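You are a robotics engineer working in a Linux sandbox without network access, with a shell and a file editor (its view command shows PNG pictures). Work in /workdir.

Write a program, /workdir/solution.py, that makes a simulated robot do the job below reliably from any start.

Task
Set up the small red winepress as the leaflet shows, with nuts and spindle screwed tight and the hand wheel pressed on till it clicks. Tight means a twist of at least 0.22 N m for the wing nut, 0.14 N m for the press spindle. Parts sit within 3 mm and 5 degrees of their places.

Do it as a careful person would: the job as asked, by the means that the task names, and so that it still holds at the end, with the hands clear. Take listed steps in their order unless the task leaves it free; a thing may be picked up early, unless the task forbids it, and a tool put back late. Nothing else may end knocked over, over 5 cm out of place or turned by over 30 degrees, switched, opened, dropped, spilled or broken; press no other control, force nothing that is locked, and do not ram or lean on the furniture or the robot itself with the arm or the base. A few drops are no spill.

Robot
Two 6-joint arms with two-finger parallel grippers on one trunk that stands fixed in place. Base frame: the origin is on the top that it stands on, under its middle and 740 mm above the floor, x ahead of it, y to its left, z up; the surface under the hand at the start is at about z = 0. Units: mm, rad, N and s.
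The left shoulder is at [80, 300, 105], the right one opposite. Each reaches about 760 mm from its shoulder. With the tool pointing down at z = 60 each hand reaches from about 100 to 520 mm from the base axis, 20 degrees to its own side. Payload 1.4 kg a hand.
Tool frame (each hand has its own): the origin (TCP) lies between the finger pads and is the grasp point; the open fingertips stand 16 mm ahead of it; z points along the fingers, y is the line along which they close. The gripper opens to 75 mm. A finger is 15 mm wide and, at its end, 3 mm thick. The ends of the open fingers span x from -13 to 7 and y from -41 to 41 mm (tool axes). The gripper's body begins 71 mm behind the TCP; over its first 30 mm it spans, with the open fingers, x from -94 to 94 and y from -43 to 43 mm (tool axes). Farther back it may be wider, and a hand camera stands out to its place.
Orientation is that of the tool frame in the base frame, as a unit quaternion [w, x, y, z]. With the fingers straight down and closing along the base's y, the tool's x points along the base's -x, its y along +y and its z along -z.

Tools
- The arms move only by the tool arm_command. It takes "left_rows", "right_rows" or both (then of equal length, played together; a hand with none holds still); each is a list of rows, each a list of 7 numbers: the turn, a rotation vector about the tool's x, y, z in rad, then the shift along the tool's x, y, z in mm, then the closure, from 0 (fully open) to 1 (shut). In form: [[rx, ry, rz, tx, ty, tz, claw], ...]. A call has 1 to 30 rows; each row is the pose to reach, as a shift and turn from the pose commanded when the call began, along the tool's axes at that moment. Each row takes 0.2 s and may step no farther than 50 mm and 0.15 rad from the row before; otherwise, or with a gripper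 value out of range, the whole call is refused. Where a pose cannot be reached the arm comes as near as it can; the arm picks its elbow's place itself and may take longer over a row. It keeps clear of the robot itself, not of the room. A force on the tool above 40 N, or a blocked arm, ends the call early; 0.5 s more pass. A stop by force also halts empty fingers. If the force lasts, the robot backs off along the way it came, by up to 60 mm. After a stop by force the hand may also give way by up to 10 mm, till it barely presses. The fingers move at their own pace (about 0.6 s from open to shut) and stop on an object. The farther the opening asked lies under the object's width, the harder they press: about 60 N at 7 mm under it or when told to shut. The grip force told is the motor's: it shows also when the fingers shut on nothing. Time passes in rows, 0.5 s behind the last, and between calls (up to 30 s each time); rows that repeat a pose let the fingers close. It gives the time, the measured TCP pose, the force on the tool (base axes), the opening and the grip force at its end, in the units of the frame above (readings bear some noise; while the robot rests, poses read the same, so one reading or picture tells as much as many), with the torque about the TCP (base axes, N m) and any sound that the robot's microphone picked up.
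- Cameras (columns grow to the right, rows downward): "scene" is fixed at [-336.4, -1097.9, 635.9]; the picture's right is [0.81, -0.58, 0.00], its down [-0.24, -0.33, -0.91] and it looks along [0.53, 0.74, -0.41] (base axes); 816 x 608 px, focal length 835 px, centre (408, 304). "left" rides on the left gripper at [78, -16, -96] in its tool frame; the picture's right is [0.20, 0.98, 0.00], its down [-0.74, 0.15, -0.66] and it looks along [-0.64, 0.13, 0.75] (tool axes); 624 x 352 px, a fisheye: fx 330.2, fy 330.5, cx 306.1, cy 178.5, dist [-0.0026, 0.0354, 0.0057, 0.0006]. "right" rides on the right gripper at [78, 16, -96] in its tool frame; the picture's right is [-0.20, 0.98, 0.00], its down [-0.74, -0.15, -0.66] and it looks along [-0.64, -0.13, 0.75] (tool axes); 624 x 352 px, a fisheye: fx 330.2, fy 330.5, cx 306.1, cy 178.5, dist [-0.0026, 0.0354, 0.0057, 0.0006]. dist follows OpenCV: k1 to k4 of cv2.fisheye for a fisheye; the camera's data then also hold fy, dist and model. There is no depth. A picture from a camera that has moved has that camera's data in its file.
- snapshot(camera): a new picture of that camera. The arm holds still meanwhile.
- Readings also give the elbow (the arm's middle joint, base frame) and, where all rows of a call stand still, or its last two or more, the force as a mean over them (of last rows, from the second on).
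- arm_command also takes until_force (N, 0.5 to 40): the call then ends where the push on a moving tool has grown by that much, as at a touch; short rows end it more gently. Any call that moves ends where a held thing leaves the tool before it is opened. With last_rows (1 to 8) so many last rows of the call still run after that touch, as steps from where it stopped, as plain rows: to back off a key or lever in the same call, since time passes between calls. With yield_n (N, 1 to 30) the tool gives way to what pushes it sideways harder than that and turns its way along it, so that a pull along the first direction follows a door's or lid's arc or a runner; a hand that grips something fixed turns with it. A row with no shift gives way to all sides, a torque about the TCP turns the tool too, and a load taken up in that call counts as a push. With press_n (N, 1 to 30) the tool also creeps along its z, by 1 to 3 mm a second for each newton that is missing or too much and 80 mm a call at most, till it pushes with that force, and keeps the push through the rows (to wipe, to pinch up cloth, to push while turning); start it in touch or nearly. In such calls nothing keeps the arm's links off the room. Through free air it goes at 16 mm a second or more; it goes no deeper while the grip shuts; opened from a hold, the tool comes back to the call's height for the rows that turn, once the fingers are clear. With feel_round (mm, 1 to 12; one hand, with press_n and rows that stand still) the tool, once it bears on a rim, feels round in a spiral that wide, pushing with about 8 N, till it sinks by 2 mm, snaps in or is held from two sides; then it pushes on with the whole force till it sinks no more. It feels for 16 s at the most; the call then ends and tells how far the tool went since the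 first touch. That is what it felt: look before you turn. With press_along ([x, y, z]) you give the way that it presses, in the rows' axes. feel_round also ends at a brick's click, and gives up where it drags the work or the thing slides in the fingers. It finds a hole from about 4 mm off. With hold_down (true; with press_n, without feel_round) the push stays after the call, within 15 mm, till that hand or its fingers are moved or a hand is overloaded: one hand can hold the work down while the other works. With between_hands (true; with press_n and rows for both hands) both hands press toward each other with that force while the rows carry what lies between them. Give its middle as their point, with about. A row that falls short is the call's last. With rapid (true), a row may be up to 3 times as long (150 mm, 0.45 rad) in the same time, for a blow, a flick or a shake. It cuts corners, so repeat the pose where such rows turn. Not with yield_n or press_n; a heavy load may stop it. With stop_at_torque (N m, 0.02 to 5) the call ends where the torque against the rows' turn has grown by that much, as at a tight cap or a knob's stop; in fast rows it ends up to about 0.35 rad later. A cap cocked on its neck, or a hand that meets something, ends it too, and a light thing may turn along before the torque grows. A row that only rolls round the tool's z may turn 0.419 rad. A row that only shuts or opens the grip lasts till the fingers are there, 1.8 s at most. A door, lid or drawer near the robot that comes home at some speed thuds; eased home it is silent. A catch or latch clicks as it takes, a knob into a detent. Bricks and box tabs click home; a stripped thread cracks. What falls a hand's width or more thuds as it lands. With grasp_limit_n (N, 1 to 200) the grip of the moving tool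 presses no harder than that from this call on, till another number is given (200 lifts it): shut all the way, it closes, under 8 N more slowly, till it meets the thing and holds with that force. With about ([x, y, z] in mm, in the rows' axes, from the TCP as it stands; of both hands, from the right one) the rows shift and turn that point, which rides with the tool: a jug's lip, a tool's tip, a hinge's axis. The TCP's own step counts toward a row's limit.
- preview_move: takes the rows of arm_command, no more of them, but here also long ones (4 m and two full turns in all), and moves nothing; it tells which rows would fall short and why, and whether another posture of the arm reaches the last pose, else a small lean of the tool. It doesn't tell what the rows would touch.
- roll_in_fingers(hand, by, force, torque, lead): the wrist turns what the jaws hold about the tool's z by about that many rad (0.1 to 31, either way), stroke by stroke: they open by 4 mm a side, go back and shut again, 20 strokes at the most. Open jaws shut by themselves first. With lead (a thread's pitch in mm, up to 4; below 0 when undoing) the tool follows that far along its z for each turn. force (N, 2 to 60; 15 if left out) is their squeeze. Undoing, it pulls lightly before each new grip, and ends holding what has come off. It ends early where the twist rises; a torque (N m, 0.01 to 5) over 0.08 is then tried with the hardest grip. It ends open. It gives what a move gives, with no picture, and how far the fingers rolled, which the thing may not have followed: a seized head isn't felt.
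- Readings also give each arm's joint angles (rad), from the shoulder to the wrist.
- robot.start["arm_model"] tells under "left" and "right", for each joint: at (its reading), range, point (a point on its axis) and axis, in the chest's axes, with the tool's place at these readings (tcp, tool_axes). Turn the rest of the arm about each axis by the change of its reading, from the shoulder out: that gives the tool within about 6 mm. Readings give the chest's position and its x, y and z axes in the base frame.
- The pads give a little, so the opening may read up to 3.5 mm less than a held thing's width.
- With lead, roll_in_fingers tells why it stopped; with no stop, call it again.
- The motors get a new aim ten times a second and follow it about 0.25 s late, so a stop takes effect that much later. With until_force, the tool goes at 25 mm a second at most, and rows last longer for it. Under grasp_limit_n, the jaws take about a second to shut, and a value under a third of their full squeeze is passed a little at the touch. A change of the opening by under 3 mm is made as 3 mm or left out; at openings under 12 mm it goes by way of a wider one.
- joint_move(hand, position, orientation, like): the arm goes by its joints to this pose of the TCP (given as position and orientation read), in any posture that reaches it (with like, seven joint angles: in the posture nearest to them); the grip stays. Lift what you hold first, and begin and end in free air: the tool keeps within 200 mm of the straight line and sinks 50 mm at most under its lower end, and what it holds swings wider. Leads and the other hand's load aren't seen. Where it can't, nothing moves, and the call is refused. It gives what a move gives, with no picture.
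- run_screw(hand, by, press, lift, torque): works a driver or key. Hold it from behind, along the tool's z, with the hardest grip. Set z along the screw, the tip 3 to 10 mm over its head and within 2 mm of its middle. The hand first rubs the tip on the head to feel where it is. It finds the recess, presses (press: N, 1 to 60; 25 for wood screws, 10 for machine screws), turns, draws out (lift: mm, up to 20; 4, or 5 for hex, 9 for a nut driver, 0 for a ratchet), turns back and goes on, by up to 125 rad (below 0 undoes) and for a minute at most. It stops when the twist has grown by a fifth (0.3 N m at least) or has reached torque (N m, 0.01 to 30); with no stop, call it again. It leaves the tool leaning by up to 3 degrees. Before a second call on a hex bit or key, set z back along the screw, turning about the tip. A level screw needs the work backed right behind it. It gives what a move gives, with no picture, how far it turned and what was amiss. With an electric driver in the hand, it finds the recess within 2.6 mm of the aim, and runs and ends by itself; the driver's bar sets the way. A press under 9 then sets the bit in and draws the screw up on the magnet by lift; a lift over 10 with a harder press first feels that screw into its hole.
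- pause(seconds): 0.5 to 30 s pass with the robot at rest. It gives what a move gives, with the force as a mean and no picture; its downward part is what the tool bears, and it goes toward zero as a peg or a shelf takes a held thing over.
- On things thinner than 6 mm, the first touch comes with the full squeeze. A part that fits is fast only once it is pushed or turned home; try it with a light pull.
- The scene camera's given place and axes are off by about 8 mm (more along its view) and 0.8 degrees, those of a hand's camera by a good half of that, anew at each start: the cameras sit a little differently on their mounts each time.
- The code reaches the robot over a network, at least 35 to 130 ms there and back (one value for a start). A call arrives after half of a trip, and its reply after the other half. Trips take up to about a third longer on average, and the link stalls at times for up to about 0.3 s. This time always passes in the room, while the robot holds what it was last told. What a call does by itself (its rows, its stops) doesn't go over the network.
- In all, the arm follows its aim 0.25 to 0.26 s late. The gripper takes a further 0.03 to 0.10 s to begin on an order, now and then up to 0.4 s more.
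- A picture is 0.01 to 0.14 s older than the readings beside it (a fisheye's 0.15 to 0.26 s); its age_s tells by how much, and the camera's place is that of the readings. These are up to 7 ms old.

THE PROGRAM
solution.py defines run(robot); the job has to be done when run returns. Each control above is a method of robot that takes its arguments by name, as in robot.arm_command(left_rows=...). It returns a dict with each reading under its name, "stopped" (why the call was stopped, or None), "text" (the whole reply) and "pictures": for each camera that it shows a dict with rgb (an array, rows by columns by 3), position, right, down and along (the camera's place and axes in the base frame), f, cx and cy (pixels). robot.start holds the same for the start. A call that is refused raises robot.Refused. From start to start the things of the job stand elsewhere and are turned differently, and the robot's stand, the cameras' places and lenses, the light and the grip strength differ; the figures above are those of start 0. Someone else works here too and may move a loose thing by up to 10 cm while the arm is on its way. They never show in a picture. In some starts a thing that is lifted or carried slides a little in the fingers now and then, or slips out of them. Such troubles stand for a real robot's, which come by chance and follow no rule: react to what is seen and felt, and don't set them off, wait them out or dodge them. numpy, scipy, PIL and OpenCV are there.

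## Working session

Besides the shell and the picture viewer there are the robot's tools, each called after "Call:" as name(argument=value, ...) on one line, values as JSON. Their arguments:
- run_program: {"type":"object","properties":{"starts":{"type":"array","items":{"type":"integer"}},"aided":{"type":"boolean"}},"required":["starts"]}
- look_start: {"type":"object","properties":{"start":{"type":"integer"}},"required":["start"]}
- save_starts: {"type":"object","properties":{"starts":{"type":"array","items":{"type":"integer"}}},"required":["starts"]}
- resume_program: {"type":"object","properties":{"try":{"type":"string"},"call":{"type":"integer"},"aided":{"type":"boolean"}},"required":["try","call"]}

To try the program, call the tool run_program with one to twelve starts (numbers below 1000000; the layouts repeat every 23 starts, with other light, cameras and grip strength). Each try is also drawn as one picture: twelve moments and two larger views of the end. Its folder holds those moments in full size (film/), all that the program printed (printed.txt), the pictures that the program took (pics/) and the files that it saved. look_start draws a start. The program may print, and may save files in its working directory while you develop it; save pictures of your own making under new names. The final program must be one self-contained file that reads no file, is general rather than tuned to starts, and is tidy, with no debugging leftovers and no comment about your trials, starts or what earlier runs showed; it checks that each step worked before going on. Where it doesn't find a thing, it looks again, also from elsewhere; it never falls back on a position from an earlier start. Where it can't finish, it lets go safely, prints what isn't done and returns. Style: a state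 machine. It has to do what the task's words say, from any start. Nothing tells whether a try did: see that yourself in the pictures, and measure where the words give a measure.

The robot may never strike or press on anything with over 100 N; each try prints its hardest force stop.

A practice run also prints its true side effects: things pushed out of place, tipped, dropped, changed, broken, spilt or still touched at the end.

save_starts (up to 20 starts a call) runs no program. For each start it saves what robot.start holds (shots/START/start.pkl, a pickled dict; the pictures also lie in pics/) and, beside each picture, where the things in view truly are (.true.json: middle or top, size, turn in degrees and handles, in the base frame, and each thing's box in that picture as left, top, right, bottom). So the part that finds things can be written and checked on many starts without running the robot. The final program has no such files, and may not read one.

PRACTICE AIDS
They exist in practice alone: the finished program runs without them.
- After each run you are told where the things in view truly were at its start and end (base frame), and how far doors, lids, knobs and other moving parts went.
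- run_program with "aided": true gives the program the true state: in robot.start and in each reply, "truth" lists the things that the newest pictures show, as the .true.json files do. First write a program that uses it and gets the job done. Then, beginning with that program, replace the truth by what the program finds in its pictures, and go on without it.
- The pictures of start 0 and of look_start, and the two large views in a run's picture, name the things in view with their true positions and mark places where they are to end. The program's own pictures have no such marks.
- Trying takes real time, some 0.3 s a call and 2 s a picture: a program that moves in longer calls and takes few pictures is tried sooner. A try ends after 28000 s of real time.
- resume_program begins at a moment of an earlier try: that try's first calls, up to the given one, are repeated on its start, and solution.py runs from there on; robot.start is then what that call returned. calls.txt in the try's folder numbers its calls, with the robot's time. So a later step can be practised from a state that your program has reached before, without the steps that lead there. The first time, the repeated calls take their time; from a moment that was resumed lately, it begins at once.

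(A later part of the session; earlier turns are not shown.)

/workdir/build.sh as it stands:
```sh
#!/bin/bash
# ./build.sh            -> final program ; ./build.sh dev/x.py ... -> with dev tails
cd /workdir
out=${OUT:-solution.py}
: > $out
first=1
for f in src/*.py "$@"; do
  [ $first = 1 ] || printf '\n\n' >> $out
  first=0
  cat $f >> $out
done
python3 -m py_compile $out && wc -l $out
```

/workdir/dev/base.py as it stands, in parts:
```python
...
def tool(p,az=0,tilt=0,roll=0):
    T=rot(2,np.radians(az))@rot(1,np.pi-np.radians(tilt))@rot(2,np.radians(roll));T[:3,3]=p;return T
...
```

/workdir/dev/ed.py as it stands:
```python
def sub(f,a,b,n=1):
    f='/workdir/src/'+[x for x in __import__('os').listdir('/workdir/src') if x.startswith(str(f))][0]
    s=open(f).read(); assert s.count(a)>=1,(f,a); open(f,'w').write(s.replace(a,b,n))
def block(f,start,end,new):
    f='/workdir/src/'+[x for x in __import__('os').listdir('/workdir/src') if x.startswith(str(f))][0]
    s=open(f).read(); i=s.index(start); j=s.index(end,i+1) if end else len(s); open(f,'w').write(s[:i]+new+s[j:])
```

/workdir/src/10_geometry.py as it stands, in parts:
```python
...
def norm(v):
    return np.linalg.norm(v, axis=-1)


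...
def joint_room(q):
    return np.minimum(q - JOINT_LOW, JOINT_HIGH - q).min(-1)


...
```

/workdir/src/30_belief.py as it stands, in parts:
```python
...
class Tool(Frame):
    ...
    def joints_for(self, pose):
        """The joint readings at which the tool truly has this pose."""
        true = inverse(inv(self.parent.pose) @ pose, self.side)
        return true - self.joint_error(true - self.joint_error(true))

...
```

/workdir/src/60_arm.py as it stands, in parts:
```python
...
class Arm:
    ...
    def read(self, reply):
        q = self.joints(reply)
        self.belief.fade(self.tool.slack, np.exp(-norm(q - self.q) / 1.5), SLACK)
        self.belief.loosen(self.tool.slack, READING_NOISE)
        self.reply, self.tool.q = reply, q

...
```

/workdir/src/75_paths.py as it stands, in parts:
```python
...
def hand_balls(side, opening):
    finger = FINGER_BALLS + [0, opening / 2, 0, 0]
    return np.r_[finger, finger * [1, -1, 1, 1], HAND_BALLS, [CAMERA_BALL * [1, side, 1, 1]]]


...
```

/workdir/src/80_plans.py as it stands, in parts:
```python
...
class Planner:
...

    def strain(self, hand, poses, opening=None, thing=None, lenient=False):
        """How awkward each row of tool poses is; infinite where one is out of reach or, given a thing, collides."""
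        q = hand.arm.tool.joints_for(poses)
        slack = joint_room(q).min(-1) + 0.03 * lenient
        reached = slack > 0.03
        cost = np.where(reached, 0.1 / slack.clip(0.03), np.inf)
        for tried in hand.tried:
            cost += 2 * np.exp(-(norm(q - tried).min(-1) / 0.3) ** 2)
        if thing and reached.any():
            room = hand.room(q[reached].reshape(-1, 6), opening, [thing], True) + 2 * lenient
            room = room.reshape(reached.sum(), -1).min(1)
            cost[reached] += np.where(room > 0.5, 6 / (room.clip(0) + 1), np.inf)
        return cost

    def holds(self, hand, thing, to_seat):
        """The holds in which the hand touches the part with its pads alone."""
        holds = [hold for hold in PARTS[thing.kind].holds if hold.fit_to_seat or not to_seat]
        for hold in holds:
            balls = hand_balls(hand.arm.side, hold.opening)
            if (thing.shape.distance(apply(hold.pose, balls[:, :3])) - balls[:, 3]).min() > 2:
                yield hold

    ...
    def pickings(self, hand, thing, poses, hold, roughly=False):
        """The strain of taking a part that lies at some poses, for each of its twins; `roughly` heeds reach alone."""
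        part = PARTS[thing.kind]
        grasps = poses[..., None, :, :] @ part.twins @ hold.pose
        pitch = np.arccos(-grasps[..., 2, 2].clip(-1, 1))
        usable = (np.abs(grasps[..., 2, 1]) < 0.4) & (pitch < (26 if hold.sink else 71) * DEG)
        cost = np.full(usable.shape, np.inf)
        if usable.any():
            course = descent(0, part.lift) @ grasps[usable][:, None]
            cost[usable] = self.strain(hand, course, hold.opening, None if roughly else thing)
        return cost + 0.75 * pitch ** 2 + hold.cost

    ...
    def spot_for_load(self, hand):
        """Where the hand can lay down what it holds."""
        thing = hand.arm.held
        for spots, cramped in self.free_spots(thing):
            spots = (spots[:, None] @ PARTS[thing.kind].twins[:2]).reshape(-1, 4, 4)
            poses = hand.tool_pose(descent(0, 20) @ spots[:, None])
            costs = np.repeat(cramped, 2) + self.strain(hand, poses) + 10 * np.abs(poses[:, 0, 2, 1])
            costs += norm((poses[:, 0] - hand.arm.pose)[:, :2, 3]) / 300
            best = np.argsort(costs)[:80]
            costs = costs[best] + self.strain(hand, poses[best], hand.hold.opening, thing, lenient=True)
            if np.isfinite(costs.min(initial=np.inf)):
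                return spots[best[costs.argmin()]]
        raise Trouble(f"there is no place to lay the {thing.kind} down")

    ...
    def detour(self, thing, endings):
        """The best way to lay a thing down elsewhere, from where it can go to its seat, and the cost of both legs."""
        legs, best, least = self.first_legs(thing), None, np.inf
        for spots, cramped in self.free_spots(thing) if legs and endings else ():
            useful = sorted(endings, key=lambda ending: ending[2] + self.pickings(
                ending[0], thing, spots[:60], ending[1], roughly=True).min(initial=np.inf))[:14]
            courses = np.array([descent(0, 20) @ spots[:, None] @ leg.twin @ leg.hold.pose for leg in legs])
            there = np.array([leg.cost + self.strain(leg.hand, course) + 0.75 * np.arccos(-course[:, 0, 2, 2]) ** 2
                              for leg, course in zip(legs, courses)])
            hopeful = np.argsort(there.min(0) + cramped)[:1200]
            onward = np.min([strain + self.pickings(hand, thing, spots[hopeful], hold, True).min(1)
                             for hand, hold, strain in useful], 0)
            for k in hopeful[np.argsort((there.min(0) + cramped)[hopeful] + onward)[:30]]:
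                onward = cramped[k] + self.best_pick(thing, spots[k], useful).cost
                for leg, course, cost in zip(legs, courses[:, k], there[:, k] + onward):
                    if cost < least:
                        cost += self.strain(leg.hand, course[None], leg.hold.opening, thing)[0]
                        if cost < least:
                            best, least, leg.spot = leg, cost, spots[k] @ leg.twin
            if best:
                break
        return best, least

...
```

```bash
cd /workdir && cat > /tmp/ed6.py <<'EOF'
exec(open('/workdir/dev/ed.py').read())
block(80,'    def strain(self','    def holds(self','''    def strain(self, hand, poses, opening, thing=None, lenient=False):
        """How awkward each row of tool poses is; infinite where one is out of reach or the hand is in the table.

        Given the thing that is handled, the room round the whole arm counts too.
        """
        balls = hand_balls(hand.arm.side, opening)
        lowest = (poses[..., 2, :3] @ balls[:, :3].T + poses[..., 2, 3:] - balls[:, 3]).min((-1, -2))
        q = hand.arm.tool.joints_for(poses)
        slack = joint_room(q).min(-1) + 0.03 * lenient
        reached = (slack > 0.03) & (lowest > -2 * lenient)
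        cost = np.where(reached, 0.1 / slack.clip(0.03), np.inf)
        for tried in hand.tried:
            cost += 2 * np.exp(-(norm(q - tried).min(-1) / 0.3) ** 2)
        if thing and reached.any():
            room = hand.room(q[reached].reshape(-1, 6), opening, [thing], True) + 2 * lenient
            room = room.reshape(reached.sum(), -1).min(1)
            cost[reached] += np.where(room > 0.5, 6 / (room.clip(0) + 1), np.inf)
        return cost

''')
sub(80,'self.strain(hand, poses) + 10','self.strain(hand, poses, hand.hold.opening, lenient=True) + 10')
sub(80,'''            there = np.array([leg.cost + self.strain(leg.hand, course) + 0.75 * np.arccos(-course[:, 0, 2, 2]) ** 2
                              for leg, course in zip(legs, courses)])''','''            there = np.array([leg.cost + self.strain(leg.hand, course, leg.hold.opening) for leg, course in zip(legs, courses)])
            there += 0.75 * np.arccos(-courses[:, :, 0, 2, 2].clip(-1, 1)) ** 2''')
sub(80,'`roughly` heeds reach alone.','`roughly` skips the room round it.')
EOF
python3 /tmp/ed6.py; ./build.sh; export OMP_NUM_THREADS=1 OPENBLAS_NUM_THREADS=1
(timeout 500 python3 dev/t18.py 008_start13 008_start14 015_start2 > /tmp/a.txt 2>&1 &) ; timeout 500 python3 dev/t18.py 008_start1 015_start0 015_start6 014_start10 > /tmp/b.txt 2>&1; sleep 30; cat /tmp/a.txt /tmp/b.txt | sed 's/st [^h]*ho/ho/; s/THUMB.*//'
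```

```text
2567 solution.py
008_start13 34s [347.1  243.73] be l0 0.9, ri l20 2.3, pa l10 2.5, hoop NONE(end 38) drag l 130 p45, ho l30 3.4, pl l25 1.3, yo l35 5.3, nu r85 3.0, WIN l p40 130, nu r95 3.6, WIN l p30 120, spin NONE(end 30) drag r 80 p15, sp r80 2.9, WIN l p45 120, wh l45 3.0, 
008_start14 42s [348.94 243.73] be l10 1.0, ri l20 2.3, pa l35 3.1, ho l40 3.8, pl l25 1.3, yo l-35 4.6, nu r35 1.1>>, nu r90 8.1 (6s), WIN l p30 120, nut NONE(end 56) drag r 130 p55, nu r120 0.9>>, nu r100 8.0, WIN l p35 120, sp l70 2.5, WIN l p50 120, wh l30 2.0, 
015_start2 26s [353.92 238.85] be l-10 1.0, ri l15 2.2, pa r45 3.7, ho l45 4.2, pl l30 1.3, yo l40 6.3, nu r60 2.2, WIN l p35 120, nu r-90 4.8>>, nu r100 7.9 (5s), WIN l p40 120, sp r-85 3.2>>, sp r65 1.8, WIN l p50 120, wh l30 2.0, 
008_start1 23s [341.01 235.64] be l0 0.8, ri l15 2.2, pa l20 2.3, ho l40 3.8, pl l45 1.9, yo l-35 4.1, nu r55 2.3, WIN l p45 130, nu r120 1.0>>, nu r100 7.9, WIN l p30 120, sp l90 3.1, WIN l p40 120, wh l30 2.0, 
015_start0 27s [ 346.67 -109.12] be r15 1.1, ri l20 2.2, pa r10 2.3, ho l30 3.4, pl r25 1.3, yo r30 2.7, nu r-45 3.0, WIN r p40 125, nu r-115 1.9>>, nu l100 7.4 (6s), WIN r p45 130, sp r75 2.4, WIN r p60 130, wh r30 2.0, 
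015_start6 31s [ 351.69 -162.09] be r20 1.2, ri l25 2.4, pa l35 3.6, ho r30 3.5, pl r25 1.3, yo l45 3.1, nu r75 2.5, WIN r p30 120, nu r-25 1.0>> (5s), nu l90 8.1 (6s), WIN r p45 130, sp r80 2.5, WIN r p40 120, wh r30 2.0, 
014_start10 23s [ 356.41 -111.79] be r10 1.1, ri l20 2.2, pa r25 2.4, ho l30 3.4, pl r30 1.3, yo l40 2.8, nu r80 3.0, WIN r p35 120, nu r100 9.6, WIN l p55 130, sp r-45 2.2, WIN r p45 120, wh r30 2.1, 
```

```bash
cd /workdir && ls && wc -l src/*.py dev/*.py && cat dev/job.py && cat dev/cfg.json && cat build.sh
```

```text
__pycache__
build.sh
cases
dev
pics
runs
sheet.py
shots
solution.py
src
start0
v
   163 src/10_geometry.py
   242 src/20_shapes.py
   155 src/30_belief.py
   234 src/40_vision.py
   249 src/50_search.py
   188 src/60_arm.py
   211 src/70_scene.py
   138 src/75_paths.py
   145 src/78_parts.py
   237 src/80_plans.py
   316 src/85_hands.py
   267 src/90_job.py
    67 dev/ba.py
    41 dev/base.py
    30 dev/base0.py
    29 dev/case.py
    36 dev/dbg.py
    14 dev/e1.py
    15 dev/e10.py
    28 dev/e2.py
    32 dev/e20.py
    25 dev/e21.py
    11 dev/e3.py
    43 dev/e4.py
     2 dev/e5.py
    39 dev/e6.py
    14 dev/e7.py
    10 dev/e8.py
     7 dev/e9.py
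     6 dev/ed.py
     3 dev/env.py
    64 dev/job.py
    16 dev/keep.py
    60 dev/kin.py
    31 dev/kin0.py
    99 dev/lib6.py
    10 dev/lined.py
    49 dev/load.py
    17 dev/moves.py
    12 dev/ov.py
    21 dev/rec.py
    38 dev/refine.py
    50 dev/shapes0.py
    13 dev/sum.py
    22 dev/t1.py
    32 dev/t10.py
    19 dev/t11.py
    21 dev/t12.py
     7 dev/t12b.py
    14 dev/t13.py
    12 dev/t14.py
     7 dev/t15.py
    16 dev/t16.py
    19 dev/t17.py
    23 dev/t18.py
     9 dev/t19.py
    18 dev/t2.py
    12 dev/t20.py
    21 dev/t21.py
    17 dev/t22.py
    12 dev/t23.py
    22 dev/t24.py
    37 dev/t3.py
    26 dev/t4.py
    29 dev/t5.py
    19 dev/t6.py
    22 dev/u1.py
    12 dev/u10.py
    14 dev/u2.py
    16 dev/u3.py
    19 dev/u4.py
    18 dev/u5.py
     9 dev/u6.py
    12 dev/u7.py
    11 dev/u8.py
    19 dev/u9.py
    90 dev/vis.py
    19 dev/vz.py
    12 dev/w1.py
     3 dev/w10.py
    15 dev/w11.py
    13 dev/w12.py
     8 dev/w13.py
    17 dev/w14.py
     9 dev/w2.py
    12 dev/w3.py
     5 dev/w4.py
    36 dev/w5.py
     9 dev/w6.py
     9 dev/w7.py
     3 dev/w8.py
    20 dev/w9.py
  4323 total
# dev tail: logs, checkpoints, resume
import glob, traceback, json
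CFG = json.load(open(os.environ.get('CFG', '/workdir/dev/cfg.json'))); json.dump(CFG, open('cfg.json', 'w'))
def _wrap(cls, name, after):
    f = getattr(cls, name)
    def g(s, *a, **k):
        r = f(s, *a, **k); after(s, r, *a, **k); return r
    setattr(cls, name, g)
def _rel(b, t): return fmt(inv(b.frame) @ t.pose @ inv(b.turned))
def _F(arm): return np.array(arm.reply[arm.hand + '_force'])
_wrap(Hand, 'line_up', lambda s, r, b, p: log('  lined', _rel(b, s.arm.held), 'want', fmt(p[:6]), 'F', _F(s.arm)))
_wrap(Hand, 'guide', lambda s, r, b, a, k: log('  guided', _rel(b, s.arm.held), 'want', fmt(k[-1][:6]), 'F', _F(s.arm), 'open', s.arm.opening))
_wrap(Hand, 'try_seat', lambda s, r, b, aim: log('  try_seat', r, aim[:2]))
_wrap(Hand, 'take', lambda s, r, t, tw, h: log('  took', s.arm.hand, 'open', s.arm.opening, 'w', h.width, 'pitch', round(h.pitch / DEG), 'grip', s.arm.reply[s.arm.hand + '_grip_force']))
_wrap(Hand, 'let_go', lambda s, r, p: log('  let go'))
def _turned(s, r, angles, **k):
    log(f'   turn {angles[-1]/DEG:.0f} got {(s.held_at-s.bearing)/DEG:.0f} twist {s.arm.twist:.2f} open {s.arm.opening:.1f} z {s.thing.pose[2,3]:.1f}', 'F', _F(s.arm), 'drift', (s.arm.pose - s.screwed(s.held_at - s.bearing) @ s.held[0])[:3, 3])
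_wrap(Screwing, 'turn_through', _turned)
_wrap(Screwing, 'take_hold', lambda s, r: log(f'  stroke {s.strokes} grip {s.grip} at {(s.held_at-s.low)/DEG:.0f} open {s.arm.opening:.1f} twist {s.arm.twist:.2f}', truth(s.thing.kind, s.thing.middle)))
_read = Arm.read
KEYS = set()
def _read2(s, r):
    _read(s, r)
    new = set(r) - KEYS; KEYS.update(r)
    odd = [k for k in r if not k.startswith(('left_', 'right_', 'chest', 'left joints', 'right joints')) and k not in ('t', 'text', 'stopped', 'pictures', 'truth')]
    if odd: log('   reply', {k: r[k] for k in odd})
Arm.read = _read2
def _now(job): return max(a.reply['t'] for a in job.scene.arms)
def dev_run(job, state):
    t0 = time.time()
    while state is not State.DONE:
        if state is State.CHOOSE or state is State.CLICK or (state is State.GRIP_THREAD and job.screwing is None):
            os.makedirs('ck', exist_ok=True); save((job, state, REC.n, REC.last), f'ck/{REC.n:04d}.pkl')
            if job.kind in CFG.get('stop_after', []) and not job.todo[job.kind]: state = State.FINISH
        if state not in (State.GRIP_THREAD, State.RUN_DOWN):
            log(state.name, job.kind, f't {_now(job):.0f} real {time.time()-t0:.0f} cpu {time.process_time():.0f}')
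        was = state
        try:
            state = getattr(job, state.value)()
        except Trouble as trouble:
            print(f'[{REC.n}] {state.name}: {trouble}'); log('TROUBLE', state.name, trouble)
            state = State.RECOVER if state is not State.FINISH else State.DONE
        if was is State.CHOOSE and state is State.FETCH:
            p = job.plan; log(f' plan {job.kind} {p.hand.arm.hand} cost {p.cost:.1f} w {p.hold.width} pitch {p.hold.pitch/DEG:.0f} spot {p.spot is not None} seat', fmt(job.seat))
        if was is State.CHECK and job.thing and job.berth:
            log('  sits', _rel(job.berth, job.thing), truth(job.kind, job.thing.middle))
        if job.setbacks > CFG.get('patience', 99) and state is not State.DONE and was is not State.FINISH: state = State.FINISH
    print(f'calls {REC.n} t {_now(job):.0f} real {time.time()-t0:.0f} cpu {time.process_time():.0f}')
def _mark(r): return (r.get('t'), str(r.get('left_joint angles')), str(r.get('right_joint angles')))
_put = Recorder.put
def _put2(s, name, k, r):
    _put(s, name, k, r)
    if isinstance(r, dict): s.last = _mark(r)
Recorder.put = _put2
def run(robot):
    robot = Recorder(robot)
    try:
        if robot.start.get('t', 1) > 0.5:
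            job, state, robot.n, _ = restore('/workdir/runs/' + CFG['resume'][str(START)], robot)
            for a in job.scene.arms: a.robot = robot
        else: job, state = Job(robot), State.SURVEY
        dev_run(job, state)
    except Exception:
        print(f'[{robot.n}] CRASH', traceback.format_exc()[-900:])
{"patience": 4, "resume": {"21": "015_start21/ck/0114.pkl"}}
#!/bin/bash
# ./build.sh            -> final program ; ./build.sh dev/x.py ... -> with dev tails
cd /workdir
out=${OUT:-solution.py}
: > $out
first=1
for f in src/*.py "$@"; do
  [ $first = 1 ] || printf '\n\n' >> $out
  first=0
  cat $f >> $out
done
python3 -m py_compile $out && wc -l $out
```

```bash
cd /workdir && cat src/90_job.py
```

```text
# ---------------------------------------------------------------------------
# The job, as a state machine
# ---------------------------------------------------------------------------

PATIENCE = 12
MOST_STROKES = 70
FASTENED = ("nut", "spindle", "wheel")


class State(enum.Enum):
    SURVEY = "survey"
    CHOOSE = "choose"
    SEARCH = "search"
    DRAG = "drag"
    FETCH = "fetch"
    SET_DOWN = "set_down"
    INSERT = "insert"
    CHECK = "check"
    GRIP_THREAD = "grip_thread"
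    RUN_DOWN = "run_down"
    TIGHTEN = "tighten"
    CLICK = "click"
    ADVANCE = "advance"
    REVIEW = "review"
    RECOVER = "recover"
    FINISH = "finish"
    DONE = "done"


class Job:
    """Each state is a method that does its work, checks it and returns the next state."""

    def __init__(self, robot):
        self.scene = Scene(robot)
        self.hands = [Hand(self.scene, arm) for arm in self.scene.arms]
        self.planner = Planner(self.scene, self.hands)
        self.todo = {kind: list(part.seats) for kind, part in PARTS.items()}
        self.kind = self.seat = self.thing = self.hand = self.plan = self.berth = self.screwing = None
        self.setbacks = 0

    def run(self, state=State.SURVEY):
        while state is not State.DONE:
            try:
                state = getattr(self, state.value)()
            except Trouble as trouble:
                print(f"{state.name}: {trouble}")
                state = self.setback(State.RECOVER)
        left = [kind for kind, seats in self.todo.items() if seats]
        print("Not done: " + ", ".join(left) + "." if left else "The winepress is set up.")

    def use(self, hand):
        """Makes a hand the working one, with the other out of its way."""
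        self.hand = next(other for other in self.hands if other is not hand)
        self.hand.park()
        self.hand = hand

    def setback(self, state):
        """Goes on to a state, unless the present step has had too many setbacks."""
        self.setbacks += 1
        return state if self.setbacks <= PATIENCE else State.FINISH if self.setbacks <= PATIENCE + 4 else State.DONE

    def miss(self):
        """The thing isn't where it was taken to be; a stave may have been moved with its rack."""
        thing = self.thing
        thing.missed_at.append(thing.middle)
        if thing.parent is self.scene.one("rack") and len(thing.missed_at) == 1:
            thing = thing.parent
            thing.missed_at.append(thing.middle)
        thing.found = False
        return self.setback(State.SEARCH)

    def survey(self):
        self.scene.take_stock()
        return State.CHOOSE if self.scene.press.known else self.setback(State.SURVEY)

    def choose(self):
        self.kind = next((kind for kind, seats in self.todo.items() if seats), None)
        if self.kind is None:
            return State.REVIEW
        loose = [thing for thing in self.scene.all(self.kind) if not thing.seated]
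        found = [thing for thing in loose if thing.known]
        self.thing = (found or loose)[0]
        if not found:
            return self.setback(State.SEARCH)
        seats = self.todo[self.kind]
        misplaced = [thing for thing in found if thing.parent is self.scene.one(PARTS[self.kind].base)]
        if not misplaced:
            seats.insert(0, seats.pop(self.planner.hardest(self.thing, seats)))
        self.seat, self.plan = seats[0], self.planner.plan(misplaced or found, seats[0])
        return State.FETCH if self.plan else self.setback(State.DRAG)

    def search(self):
        """Looks round the place where the thing was last, and then over the whole table."""
        thing = self.thing.parent if self.thing.found else self.thing
        least = 0.4 if thing.parent else 0.15
        if thing.missed_at:
            place = thing.missed_at[-1] * [1, 1, 0]
            self.use(min(self.hands, key=lambda hand: norm(place - hand.arm.base)))
            top = TopView(self.hand.look_round(place), place[:2] + [[-200], [200]])
            self.scene.locate(thing, top, RESTS[thing.kind], least + 0.1)
        if not thing.found and not (thing.parent and len(thing.missed_at) < 3):
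            self.use(self.hands[0])
            top = TopView([picture for hand in self.hands for picture in hand.look_everywhere()], AREA)
            self.scene.locate(thing, top, RESTS[thing.kind], least)
        if thing.parent:
            thing.found = True
            return State.CHECK if thing.seated else State.CHOOSE
        thing.seated = False
        self.setbacks += 0 if thing.found else 2
        return State.CHOOSE

    def drag(self):
        drag = self.planner.drag(self.thing)
        if drag is None:
            print(f"The {self.kind} is out of reach.")
            return State.FINISH
        self.use(drag[0])
        self.hand.drag(self.thing, *drag[1:])
        return self.miss()

    def fetch(self):
        plan = self.plan
        self.thing, self.berth = plan.thing, None
        self.use(plan.hand)
        if not self.hand.approach(plan.thing, plan.twin, plan.hold):
            return self.miss()
        self.hand.take(plan.thing, plan.twin, plan.hold)
        return State.INSERT if plan.spot is None else State.SET_DOWN

    def set_down(self):
        """Lays the load on the table. What doesn't stand there may roll, and is looked for anew."""
        spot = self.planner.spot_for_load(self.hand) if self.plan.spot is None else self.plan.spot
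        self.plan.spot = self.berth = None
        self.hand.set_down(spot)
        self.hand.withdraw()
        standing = spot[2, 2] > 0.9 and self.hand.inspect(self.thing, MOVED_ON_TABLE)
        return self.setback(State.CHOOSE) if standing else self.miss()

    def insert(self):
        self.berth = self.planner.berth_for_load(self.hand, self.seat)
        if self.berth is None:
            return State.SET_DOWN
        self.hand.insert(self.berth)
        self.hand.let_go(self.berth.base)
        self.thing.seated = True
        return State.CHECK

    def sits_well(self):
        part = PARTS[self.kind]
        aside, above, lean = self.berth.offset(self.thing)
        highest = part.deep + 1 if self.kind in FASTENED else 3
        return aside < (4 if part.stride else 2.2) and above < highest and lean < 5 * DEG

    def seated_pose(self):
        return self.berth.on_axis(self.thing) if self.kind in FASTENED else self.berth.pose(key(0))

    def check(self):
        """Looks whether the part that was let go sits as it should."""
        thing, part = self.thing, PARTS[self.kind]
        self.hand.withdraw()
        if not self.hand.inspect(thing, 2 * LET_GO, self.seated_pose(), self.sits_well):
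            return self.miss()
        if not self.sits_well():
            thing.seated = False
            aside, above, lean = self.berth.offset(thing)
            raise Trouble(f"the {self.kind} is {aside:.1f} mm beside its seat, {above:.1f} mm above it "
                          f"and leans by {lean / DEG:.0f} degrees")
        if part.stride:
            thing.put(self.seated_pose(), part.play, self.berth.base, self.seated_pose())
        self.screwing = None
        return State.GRIP_THREAD if self.kind in THREADS else State.CLICK if self.kind in FASTENED else State.ADVANCE

    def grip_thread(self):
        if self.screwing is None:
            self.screwing = Screwing(self.thing, *self.planner.window(self.thing))
            self.use(self.screwing.hand)
        if self.screwing.strokes > MOST_STROKES:
            self.screwing.let_go()
            return State.FINISH
        self.screwing.take_hold()
        return State.TIGHTEN if self.screwing.snug else State.RUN_DOWN

    def run_down(self):
        self.screwing.run_down()
        if self.screwing.snug:
            return State.TIGHTEN
        self.hand.arm.relax()
        return State.GRIP_THREAD

    def tighten(self):
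        if not self.screwing.tighten():
            self.hand.arm.relax()
            return State.GRIP_THREAD
        self.screwing.let_go()
        self.hand.inspect(self.thing, 3 * ON_THREAD)
        return State.ADVANCE

    def click(self):
        hand, thumb = self.planner.thumb(self.thing)
        self.use(hand)
        clicked = hand.press(self.thing, thumb)
        hand.inspect(self.thing, 2 * LET_GO, self.berth.pose(key(0)))
        if not clicked:
            raise Trouble("the wheel didn't click")
        return State.ADVANCE

    def advance(self):
        self.todo[self.kind].pop(0)
        self.thing.missed_at = []
        self.setbacks, self.thing = 0, None
        for hand in self.hands:
            hand.tried = []
        return State.CHOOSE

    def review(self):
        """The beaker is the one part that nothing holds in place, so it gets a last look."""
        self.kind, self.thing = "beaker", self.scene.one("beaker")
        self.berth = Berth(self.scene.press, PARTS["beaker"].seats[0], np.eye(4))
        self.use(min(self.hands, key=lambda hand: norm(self.thing.middle - hand.arm.base)))
        seen = self.hand.inspect(self.thing, 2 * LET_GO, self.berth.pose(key(0)), self.sits_well)
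        if not seen or self.berth.offset(self.thing)[0] > 3.5:
            self.todo["beaker"] = [self.berth.seat]
            return State.CHECK
        return State.FINISH

    def recover(self):
        """Gets the working hand clear after a trouble, and goes back to the step that has to be redone."""
        if self.hand is None:
            return State.SURVEY
        hand, arm, thing = self.hand, self.hand.arm, self.thing
        if arm.held:
            part = PARTS[self.kind]
            aside, above, _ = self.berth.offset(thing) if self.berth else (np.inf, np.inf, 0)
            if hand.has_load() and aside < 5 and above < part.caught:
                thing.seated = True
            elif not hand.has_load():
                thing.seated = aside < 15 and above < part.entry[0, 2] + 10
            if thing.seated or not hand.has_load():
                hand.let_go(self.berth.base if thing.seated else None)
                if not thing.seated:
                    return self.miss()
        elif arm.claw == 1:
            arm.grip(arm.opening + 15)
        if self.berth:
            self.berth.base.loosen(5 * PLAY)
        hand.withdraw()
        arm.fix_aim()
        if arm.held:
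            return State.INSERT if self.setbacks % 2 and hand.hold.fits(arm.opening) else State.SET_DOWN
        return State.CHECK if thing and thing.seated else State.CHOOSE

    def finish(self):
        """Lays down what is still held and takes the hands clear."""
        for self.hand in self.hands if self.scene.bench else ():
            arm = self.hand.arm
            arm.fix_aim()
            if arm.held and self.hand.has_load():
                self.hand.set_down(self.planner.spot_for_load(self.hand))
            elif arm.claw == 1:
                arm.held = None
                arm.grip(arm.opening + 15)
            self.hand.park()
        return State.DONE


def run(robot):
    Job(robot).run()
```

```bash
cd /workdir && cat src/85_hands.py
```

```text
# ---------------------------------------------------------------------------
# What one hand does: taking, fitting, screwing, pressing and letting go
# ---------------------------------------------------------------------------

MOVED_ON_TABLE = np.array([5, 5, 0.2, 0.002, 0.002, 0.1])
IN_HAND = np.array([0.3, 0.15, 0.3, 0.004, 0.004, 0.006])
SLID_IN_HAND = np.array([2.5, 0.5, 2.5, 0.02, 0.08, 0.03])
LET_GO = np.array([1, 1, 1, 0.015, 0.015, 0.025])
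ON_THREAD = np.array([0.2, 0.2, 0.3, 0.003, 0.003, 0.03])
PLAY = np.array([0.3, 0.3, 0.05, 0.001, 0.001, 0.005])
ROW_STEP = np.array([1, 1, 1, 0.02, 0.02, 0.03, 0.4])
SPIRAL = [key(0, np.sqrt(k) * np.array([np.cos(2.4 * k), np.sin(2.4 * k)])) for k in range(10)]
SWING = 0.55
TABLE = types.SimpleNamespace(pose=np.eye(4))


def bearing(pose):
    return heading(pose[:3, 1]) - np.pi / 2


def convincing(thing):
    """The support that a picture has to give a thing; less for one that was found again after a miss."""
    return CONVINCING * 0.8 ** len(thing.missed_at)


class Hand(Pilot):
    def __init__(self, scene, arm):
        super().__init__(scene, arm)
        self.hold = self.grasped = None
        self.tried = []

    def pinch(self, hold):
        return self.arm.pose @ inv(hold.pose) @ hold.pinch

    def move_to(self, pose, speed=8, free=True):
        self.arm.follow(within_limits(self.arm.straight(pose), 0.015), speed, free)

    def settle_at(self, pose, tolerance, point=ORIGIN):
        """Works off what the friction has left between a point of the tool and where the pose wants it."""
        for _ in range(4):
            if norm((apply(self.arm.pose, point) - apply(pose, point)) * [1, 1, 0.5]) < tolerance:
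                break
            self.arm.settle(within_limits(self.arm.tool.joints_for(pose), 0.015), point)

    def try_posture(self, pose):
        """Travels to a pose. The posture is noted, so that a step that has to be redone is done differently."""
        self.tried.append(self.arm.tool.joints_for(pose))
        self.travel(self.tried[-1])

    def inspect(self, thing, doubt, instead=None, as_wanted=lambda: True):
        """Looks at a thing, also from elsewhere unless it shows as wanted, and tells whether it was seen."""
        sights, seen = [], False
        while True:
            shown = self.scene.examine(self.arm, thing, doubt, instead=instead) > convincing(thing)
            if shown and as_wanted():
                return True
            sights.append(unit(thing.middle - self.arm.eye.pose[:3, 3]))
            seen, q = seen or shown, self.viewpoint(thing.middle, 190, 50, sights) if len(sights) < 3 else None
            if q is None:
                return seen
            self.travel(q)

    def look_round(self, point):
        """Pictures of the table round a point, from several sides."""
        pictures = []
        self.arm.grip(FULL_OPENING)
        for pitch in (75, 60, 60):
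            q = self.viewpoint(point, 290, pitch, [unit(point - picture.eye.pose[:3, 3]) for picture in pictures])
            if q is not None:
                self.travel(q)
                pictures.append(self.arm.still_picture())
        return pictures

    def look_everywhere(self):
        pictures = []
        for q, opening in zip(mirrored(SURVEY, self.arm.side), SURVEY_OPENINGS):
            if self.room(q[None], FULL_OPENING)[0] > WIDE - 6:
                self.arm.grip(opening)
                self.travel(q)
                pictures.append(self.arm.still_picture())
        self.park()
        return pictures

    def approach(self, thing, twin, hold):
        """Goes down to a thing with open fingers, unless the pictures on the way show that it is gone."""
        arm = self.arm
        grasp = thing.pose @ twin @ hold.pose
        top = apply(thing.pose, thing.shape.ends.reshape(-1, 3))[:, 2].max()
        arm.grip(hold.opening)
        self.try_posture(shift(z=top + 40 - grasp[2, 3]) @ grasp)
        if self.scene.examine(arm, thing, MOVED_ON_TABLE) < convincing(thing):
            return False
        self.move_to(shift(z=14) @ thing.pose @ twin @ hold.pose, 10)
        return self.scene.examine(arm, thing, MOVED_ON_TABLE / 3) > 0.8 * convincing(thing)

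    def take(self, thing, twin, hold):
        arm, part = self.arm, PARTS[thing.kind]
        pose = thing.pose @ twin
        self.move_to(pose @ hold.pose, 5)
        self.settle_at(pose @ hold.pose, 1.6, FINGERTIP)
        if hold.sink:
            rows = arm.tool.joints_for(descent(*-hold.sink * np.linspace(0, 1.5, 12).clip(0, 1)) @ pose @ hold.pose)
            arm.bear(rows, FINGERTIP, np.linspace(-1, 1.5, 12).clip(0), SWING * np.linspace(1, 0, 12))
        else:
            arm.relax()
        off = six_vector(inv(pose @ hold.pinch) @ self.pinch(hold))
        arm.grip(0, part.force)
        if not hold.fits(arm.opening):
            opening = arm.opening
            arm.grip(hold.opening)
            raise Trouble(f"the fingers closed to {opening:.0f} mm on the {thing.kind}")
        self.hold, arm.held, thing.missed_at = hold, thing, []
        thing.put(self.pinch(hold) @ inv(hold.pinch @ motion(off * [1, 0, 1, 0, 1, 0])), IN_HAND, arm.tool, self.pinch(hold))
        self.grasped = thing.local.value
        arm.friction.expect_load(0.6)
        self.move_to(shift(z=part.lift) @ arm.pose, 6)
        self.look_at_load()

    def has_load(self):
        return self.arm.opening > 2.5

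    def look_at_load(self):
        if not self.has_load():
            raise Trouble(f"the {self.arm.held.kind} has slipped out of the fingers")
        self.scene.examine(self.arm, self.arm.held, SLID_IN_HAND, self.pinch(self.hold), self.arm.pose @ self.grasped)

    def tool_pose(self, pose):
        """Where the tool is when its load has this pose."""
        return pose @ inv(self.arm.held.local.value)

    def guide(self, berth, start, keys):
        """Aims the load from one key to the next; the soft arm yields to what it touches."""
        keys = np.r_[[start], keys]
        counts = (np.abs(np.diff(keys, axis=0)) / ROW_STEP).max(1).astype(int) + 1
        rows = [np.linspace(a, b, n + 1)[1:] for a, b, n in zip(keys, keys[1:], counts)]
        rows = np.concatenate(rows + [keys[-1:]] * 6)
        swings = SWING * np.minimum(1, np.arange(len(rows))[::-1] / 6)
        q = self.arm.tool.joints_for(self.tool_pose(berth.pose(rows)))
        self.arm.bear(q, self.arm.held.local.value[:3, 3], rows[:, 6], swings)

    def line_up(self, berth, place):
        thing = self.arm.held
        self.move_to(self.tool_pose(berth.pose(place)), 4)
        berth.base.loosen(PLAY)
        self.look_at_load()
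        if not self.hold.fits(self.arm.opening):
            raise Trouble(f"the {thing.kind} has turned in the fingers")
        self.settle_at(self.tool_pose(berth.pose(place)), 0.8, thing.local.value[:3, 3])

    def try_seat(self, berth, aim):
        """One try to get the load from above its seat to where it is let go."""
        thing = self.arm.held
        part = PARTS[thing.kind]
        last = part.entry[-1] + aim
        self.line_up(berth, last)
        if len(part.catch):
            self.guide(berth, last, part.catch + aim)
            if berth.offset(thing)[1] > part.caught:
                return False
            aim = key(0, berth.place(thing)[:2])
            last = part.catch[-1] + aim
        self.guide(berth, last, part.home + aim)
        aside, above, _ = berth.offset(thing)
        return above < part.deep and (part.stride > 0 or aside < 1.3)

    def insert(self, berth):
        """Carries the load to its seat and tries, aiming a little differently each time, till it is in."""
        arm, part = self.arm, PARTS[self.arm.held.kind]
        self.try_posture(self.tool_pose(berth.pose(part.entry[0])))
        self.look_at_load()
        for place in part.entry[1:-1]:
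            self.move_to(self.tool_pose(berth.pose(place)), 6)
        for aim in SPIRAL:
            if self.try_seat(berth, aim * part.stride):
                return
            arm.relax()
            self.move_to(shift(z=max(2, part.entry[-1, 2] - berth.offset(arm.held)[1])) @ arm.pose, 4, False)
        for place in part.entry[-2::-1]:
            self.move_to(self.tool_pose(berth.pose(place)), 6)
        raise Trouble(f"the {arm.held.kind} doesn't go into its seat")

    def set_down(self, spot):
        arm, thing = self.arm, self.arm.held
        self.try_posture(self.tool_pose(shift(z=18) @ spot))
        self.look_at_load()
        self.move_to(self.tool_pose(shift(z=4) @ spot), 4, False)
        place = shift(*spot[:3, 3])
        self.guide(Berth(TABLE, place, inv(place) @ spot), key(4), [key(-1), key(-1, down=0.5)])
        self.let_go(None)
        thing.put(shift(*(thing.pose - spot)[:2, 3]) @ spot, ON_TABLE)

    def let_go(self, parent):
        arm, thing = self.arm, self.arm.held
        arm.relax()
        thing.put(thing.pose, LET_GO, parent)
        arm.held = None
        arm.grip(min(FULL_OPENING, arm.opening + 9))
        arm.friction.expect_load(0)

    def drag(self, thing, hooked, pull):
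        """Draws a thing over the table with the shut fingertips."""
        arm, before = self.arm, thing.middle
        arm.grip(0, 10)
        self.travel(arm.tool.joints_for(shift(z=25) @ hooked))
        self.scene.examine(arm, thing, MOVED_ON_TABLE)
        hooked = shift(*(thing.middle - before)[:2]) @ hooked
        self.move_to(hooked, 5)
        self.settle_at(hooked, 2, FINGER_EDGE)
        self.move_to(shift(*pull + 8 * unit(pull)) @ hooked, 6, False)
        arm.relax()
        self.move_to(shift(*25 * UP - 6 * unit(pull)) @ arm.pose, 6, False)
        thing.put(shift(*pull) @ thing.pose, ON_TABLE)

    def press(self, wheel, thumb):
        """Presses two fingertips on the wheel's web, harder and harder, and tells whether it clicked."""
        arm, clicked = self.arm, False
        arm.grip(THUMB_OPENING)
        self.travel(arm.tool.joints_for(shift(*apply(wheel.pose, (WEB_TOP + 14) * UP)) @ thumb))
        self.scene.examine(arm, wheel, LET_GO)
        pose = shift(*apply(wheel.pose, WEB_TOP * UP)) @ thumb
        self.move_to(shift(z=8) @ pose, 4)
        self.settle_at(shift(z=8) @ pose, 1, FINGER_EDGE)
        self.move_to(shift(z=-2) @ pose, 3, False)
        rows, forces = np.tile(arm.tool.joints_for(shift(z=-2) @ pose), (5, 1)), np.zeros(5)
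        for force in CLICK_FORCES:
            forces = np.linspace(forces[-1], force, 6)[1:]
            arm.bear(rows, FINGER_EDGE, forces)
            clicked = "click" in arm.reply["text"]
            if clicked or norm((arm.pose - pose)[:2, 3]) > 8:
                break
        arm.bear(rows, FINGER_EDGE, np.linspace(forces[-1], 0, 5))
        self.move_to(shift(z=16) @ pose, 6, False)
        return clicked


class Screwing:
    """Turns a part on its thread, stroke by stroke, between the bearings `high` and `low`."""

    def __init__(self, thing, hand, grips, low, high):
        self.thing, self.hand, self.arm, self.thread = thing, hand, hand.arm, THREADS[thing.kind]
        self.grips, self.low, self.high = grips, low, high
        self.grip, self.strokes, self.snug = None, 0, False

    axis = property(lambda self: shift(*self.thing.pose[:3, 3]))
    bearing = property(lambda self: self.low + (bearing(self.arm.pose) - self.low + 0.6) % (2 * np.pi) - 0.6)

    def take_hold(self):
        """Goes back round the part with open fingers, and pinches it as far back as it allows."""
        arm, hand, thread = self.arm, self.hand, self.thread
        period = 2 * np.pi / len(thread.twins)
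        yaw = heading(self.thing.pose[:, 0])
        starts = [self.high - (self.high - yaw - (pinch.azimuth - 90) * DEG) % period for pinch in thread.pinches]
        grip, start = int(np.argmax(starts)), max(starts)
        arm.grip(thread.opening)
        arm.fix_aim()
        if self.grip is None:
            hand.travel(arm.tool.joints_for(shift(z=20) @ self.axis @ turn(2, start) @ self.grips[grip]))
        else:
            part = np.linspace(0, 1, 12)[1:]
            way = turn(2, self.bearing + part * (start - self.bearing)) @ between(*self.grips[[self.grip, grip]], part)
            arm.follow(arm.tool.joints_for(self.axis @ way), 42)
        if self.grip is None or self.strokes % 3 == 0 or self.snug:
            hand.scene.examine(arm, self.thing, 3 * ON_THREAD)
        pose = self.axis @ turn(2, start) @ self.grips[grip]
        if norm((arm.pose - pose)[:3, 3]) > 5:
            hand.move_to(pose, 5)
        hand.settle_at(pose, 2.2)
        arm.relax()
        arm.grip(0)
        self.grip, self.strokes = grip, self.strokes + 1
        if not max(0.5, thread.pinches[grip].width - 6) < arm.opening < thread.pinches[grip].width + 4:
            raise Trouble(f"the fingers closed to {arm.opening:.0f} mm on the {self.thing.kind}")
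        self.held_at, self.held = self.bearing, (arm.pose, self.thing.pose)

    def screwed(self, angles):
        """The motion of the part when it is turned on from where it was pinched."""
        origin = self.held[1][:3, 3]
        return shift(z=-angles * self.thread.lead / (2 * np.pi)) @ about(origin, turn(2, -angles))

    def turn_through(self, angles, **options):
        arm = self.arm
        try:
            arm.send(arm.lead_for(arm.tool.joints_for(self.screwed(angles) @ self.held[0])), **options)
        finally:
            self.thing.put(self.screwed(self.held_at - self.bearing) @ self.held[1], ON_THREAD, self.thing.parent)

    def run_down(self):
        """A whole stroke, unless the part comes snug on the way."""
        stroke = self.held_at - self.low
        try:
            angles = np.linspace(0, stroke, int(stroke / 0.1) + 2)
            self.turn_through(np.r_[angles[1:], stroke], stop_at_torque=self.thread.snug)
        except Trouble:
            if "torque" not in str(self.arm.reply["stopped"]):
                raise
            self.snug = True
        self.snug |= self.arm.twist > self.thread.snug

    def tighten(self):
        """Turns on in small steps, and tells whether the twist has reached its mark."""
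        arm, opening, twists = self.arm, self.arm.opening, []
        for angle in np.arange(self.held_at - self.bearing, self.held_at - self.low + 0.05, 5 * DEG)[1:]:
            self.turn_through(angle - np.array([2, 0, 0]) * DEG)
            twists.append(arm.twist)
            if len(twists) > 1 and twists[-1] > self.thread.tight and twists[-2] > 0.7 * self.thread.tight:
                return True
            if abs(arm.opening - opening) > 2:
                break
        self.snug = max(twists, default=1) > 0.6 * self.thread.snug
        return False

    def let_go(self):
        self.arm.relax()
        self.arm.grip(self.thread.opening)
        self.arm.fix_aim()
        self.hand.withdraw()
```

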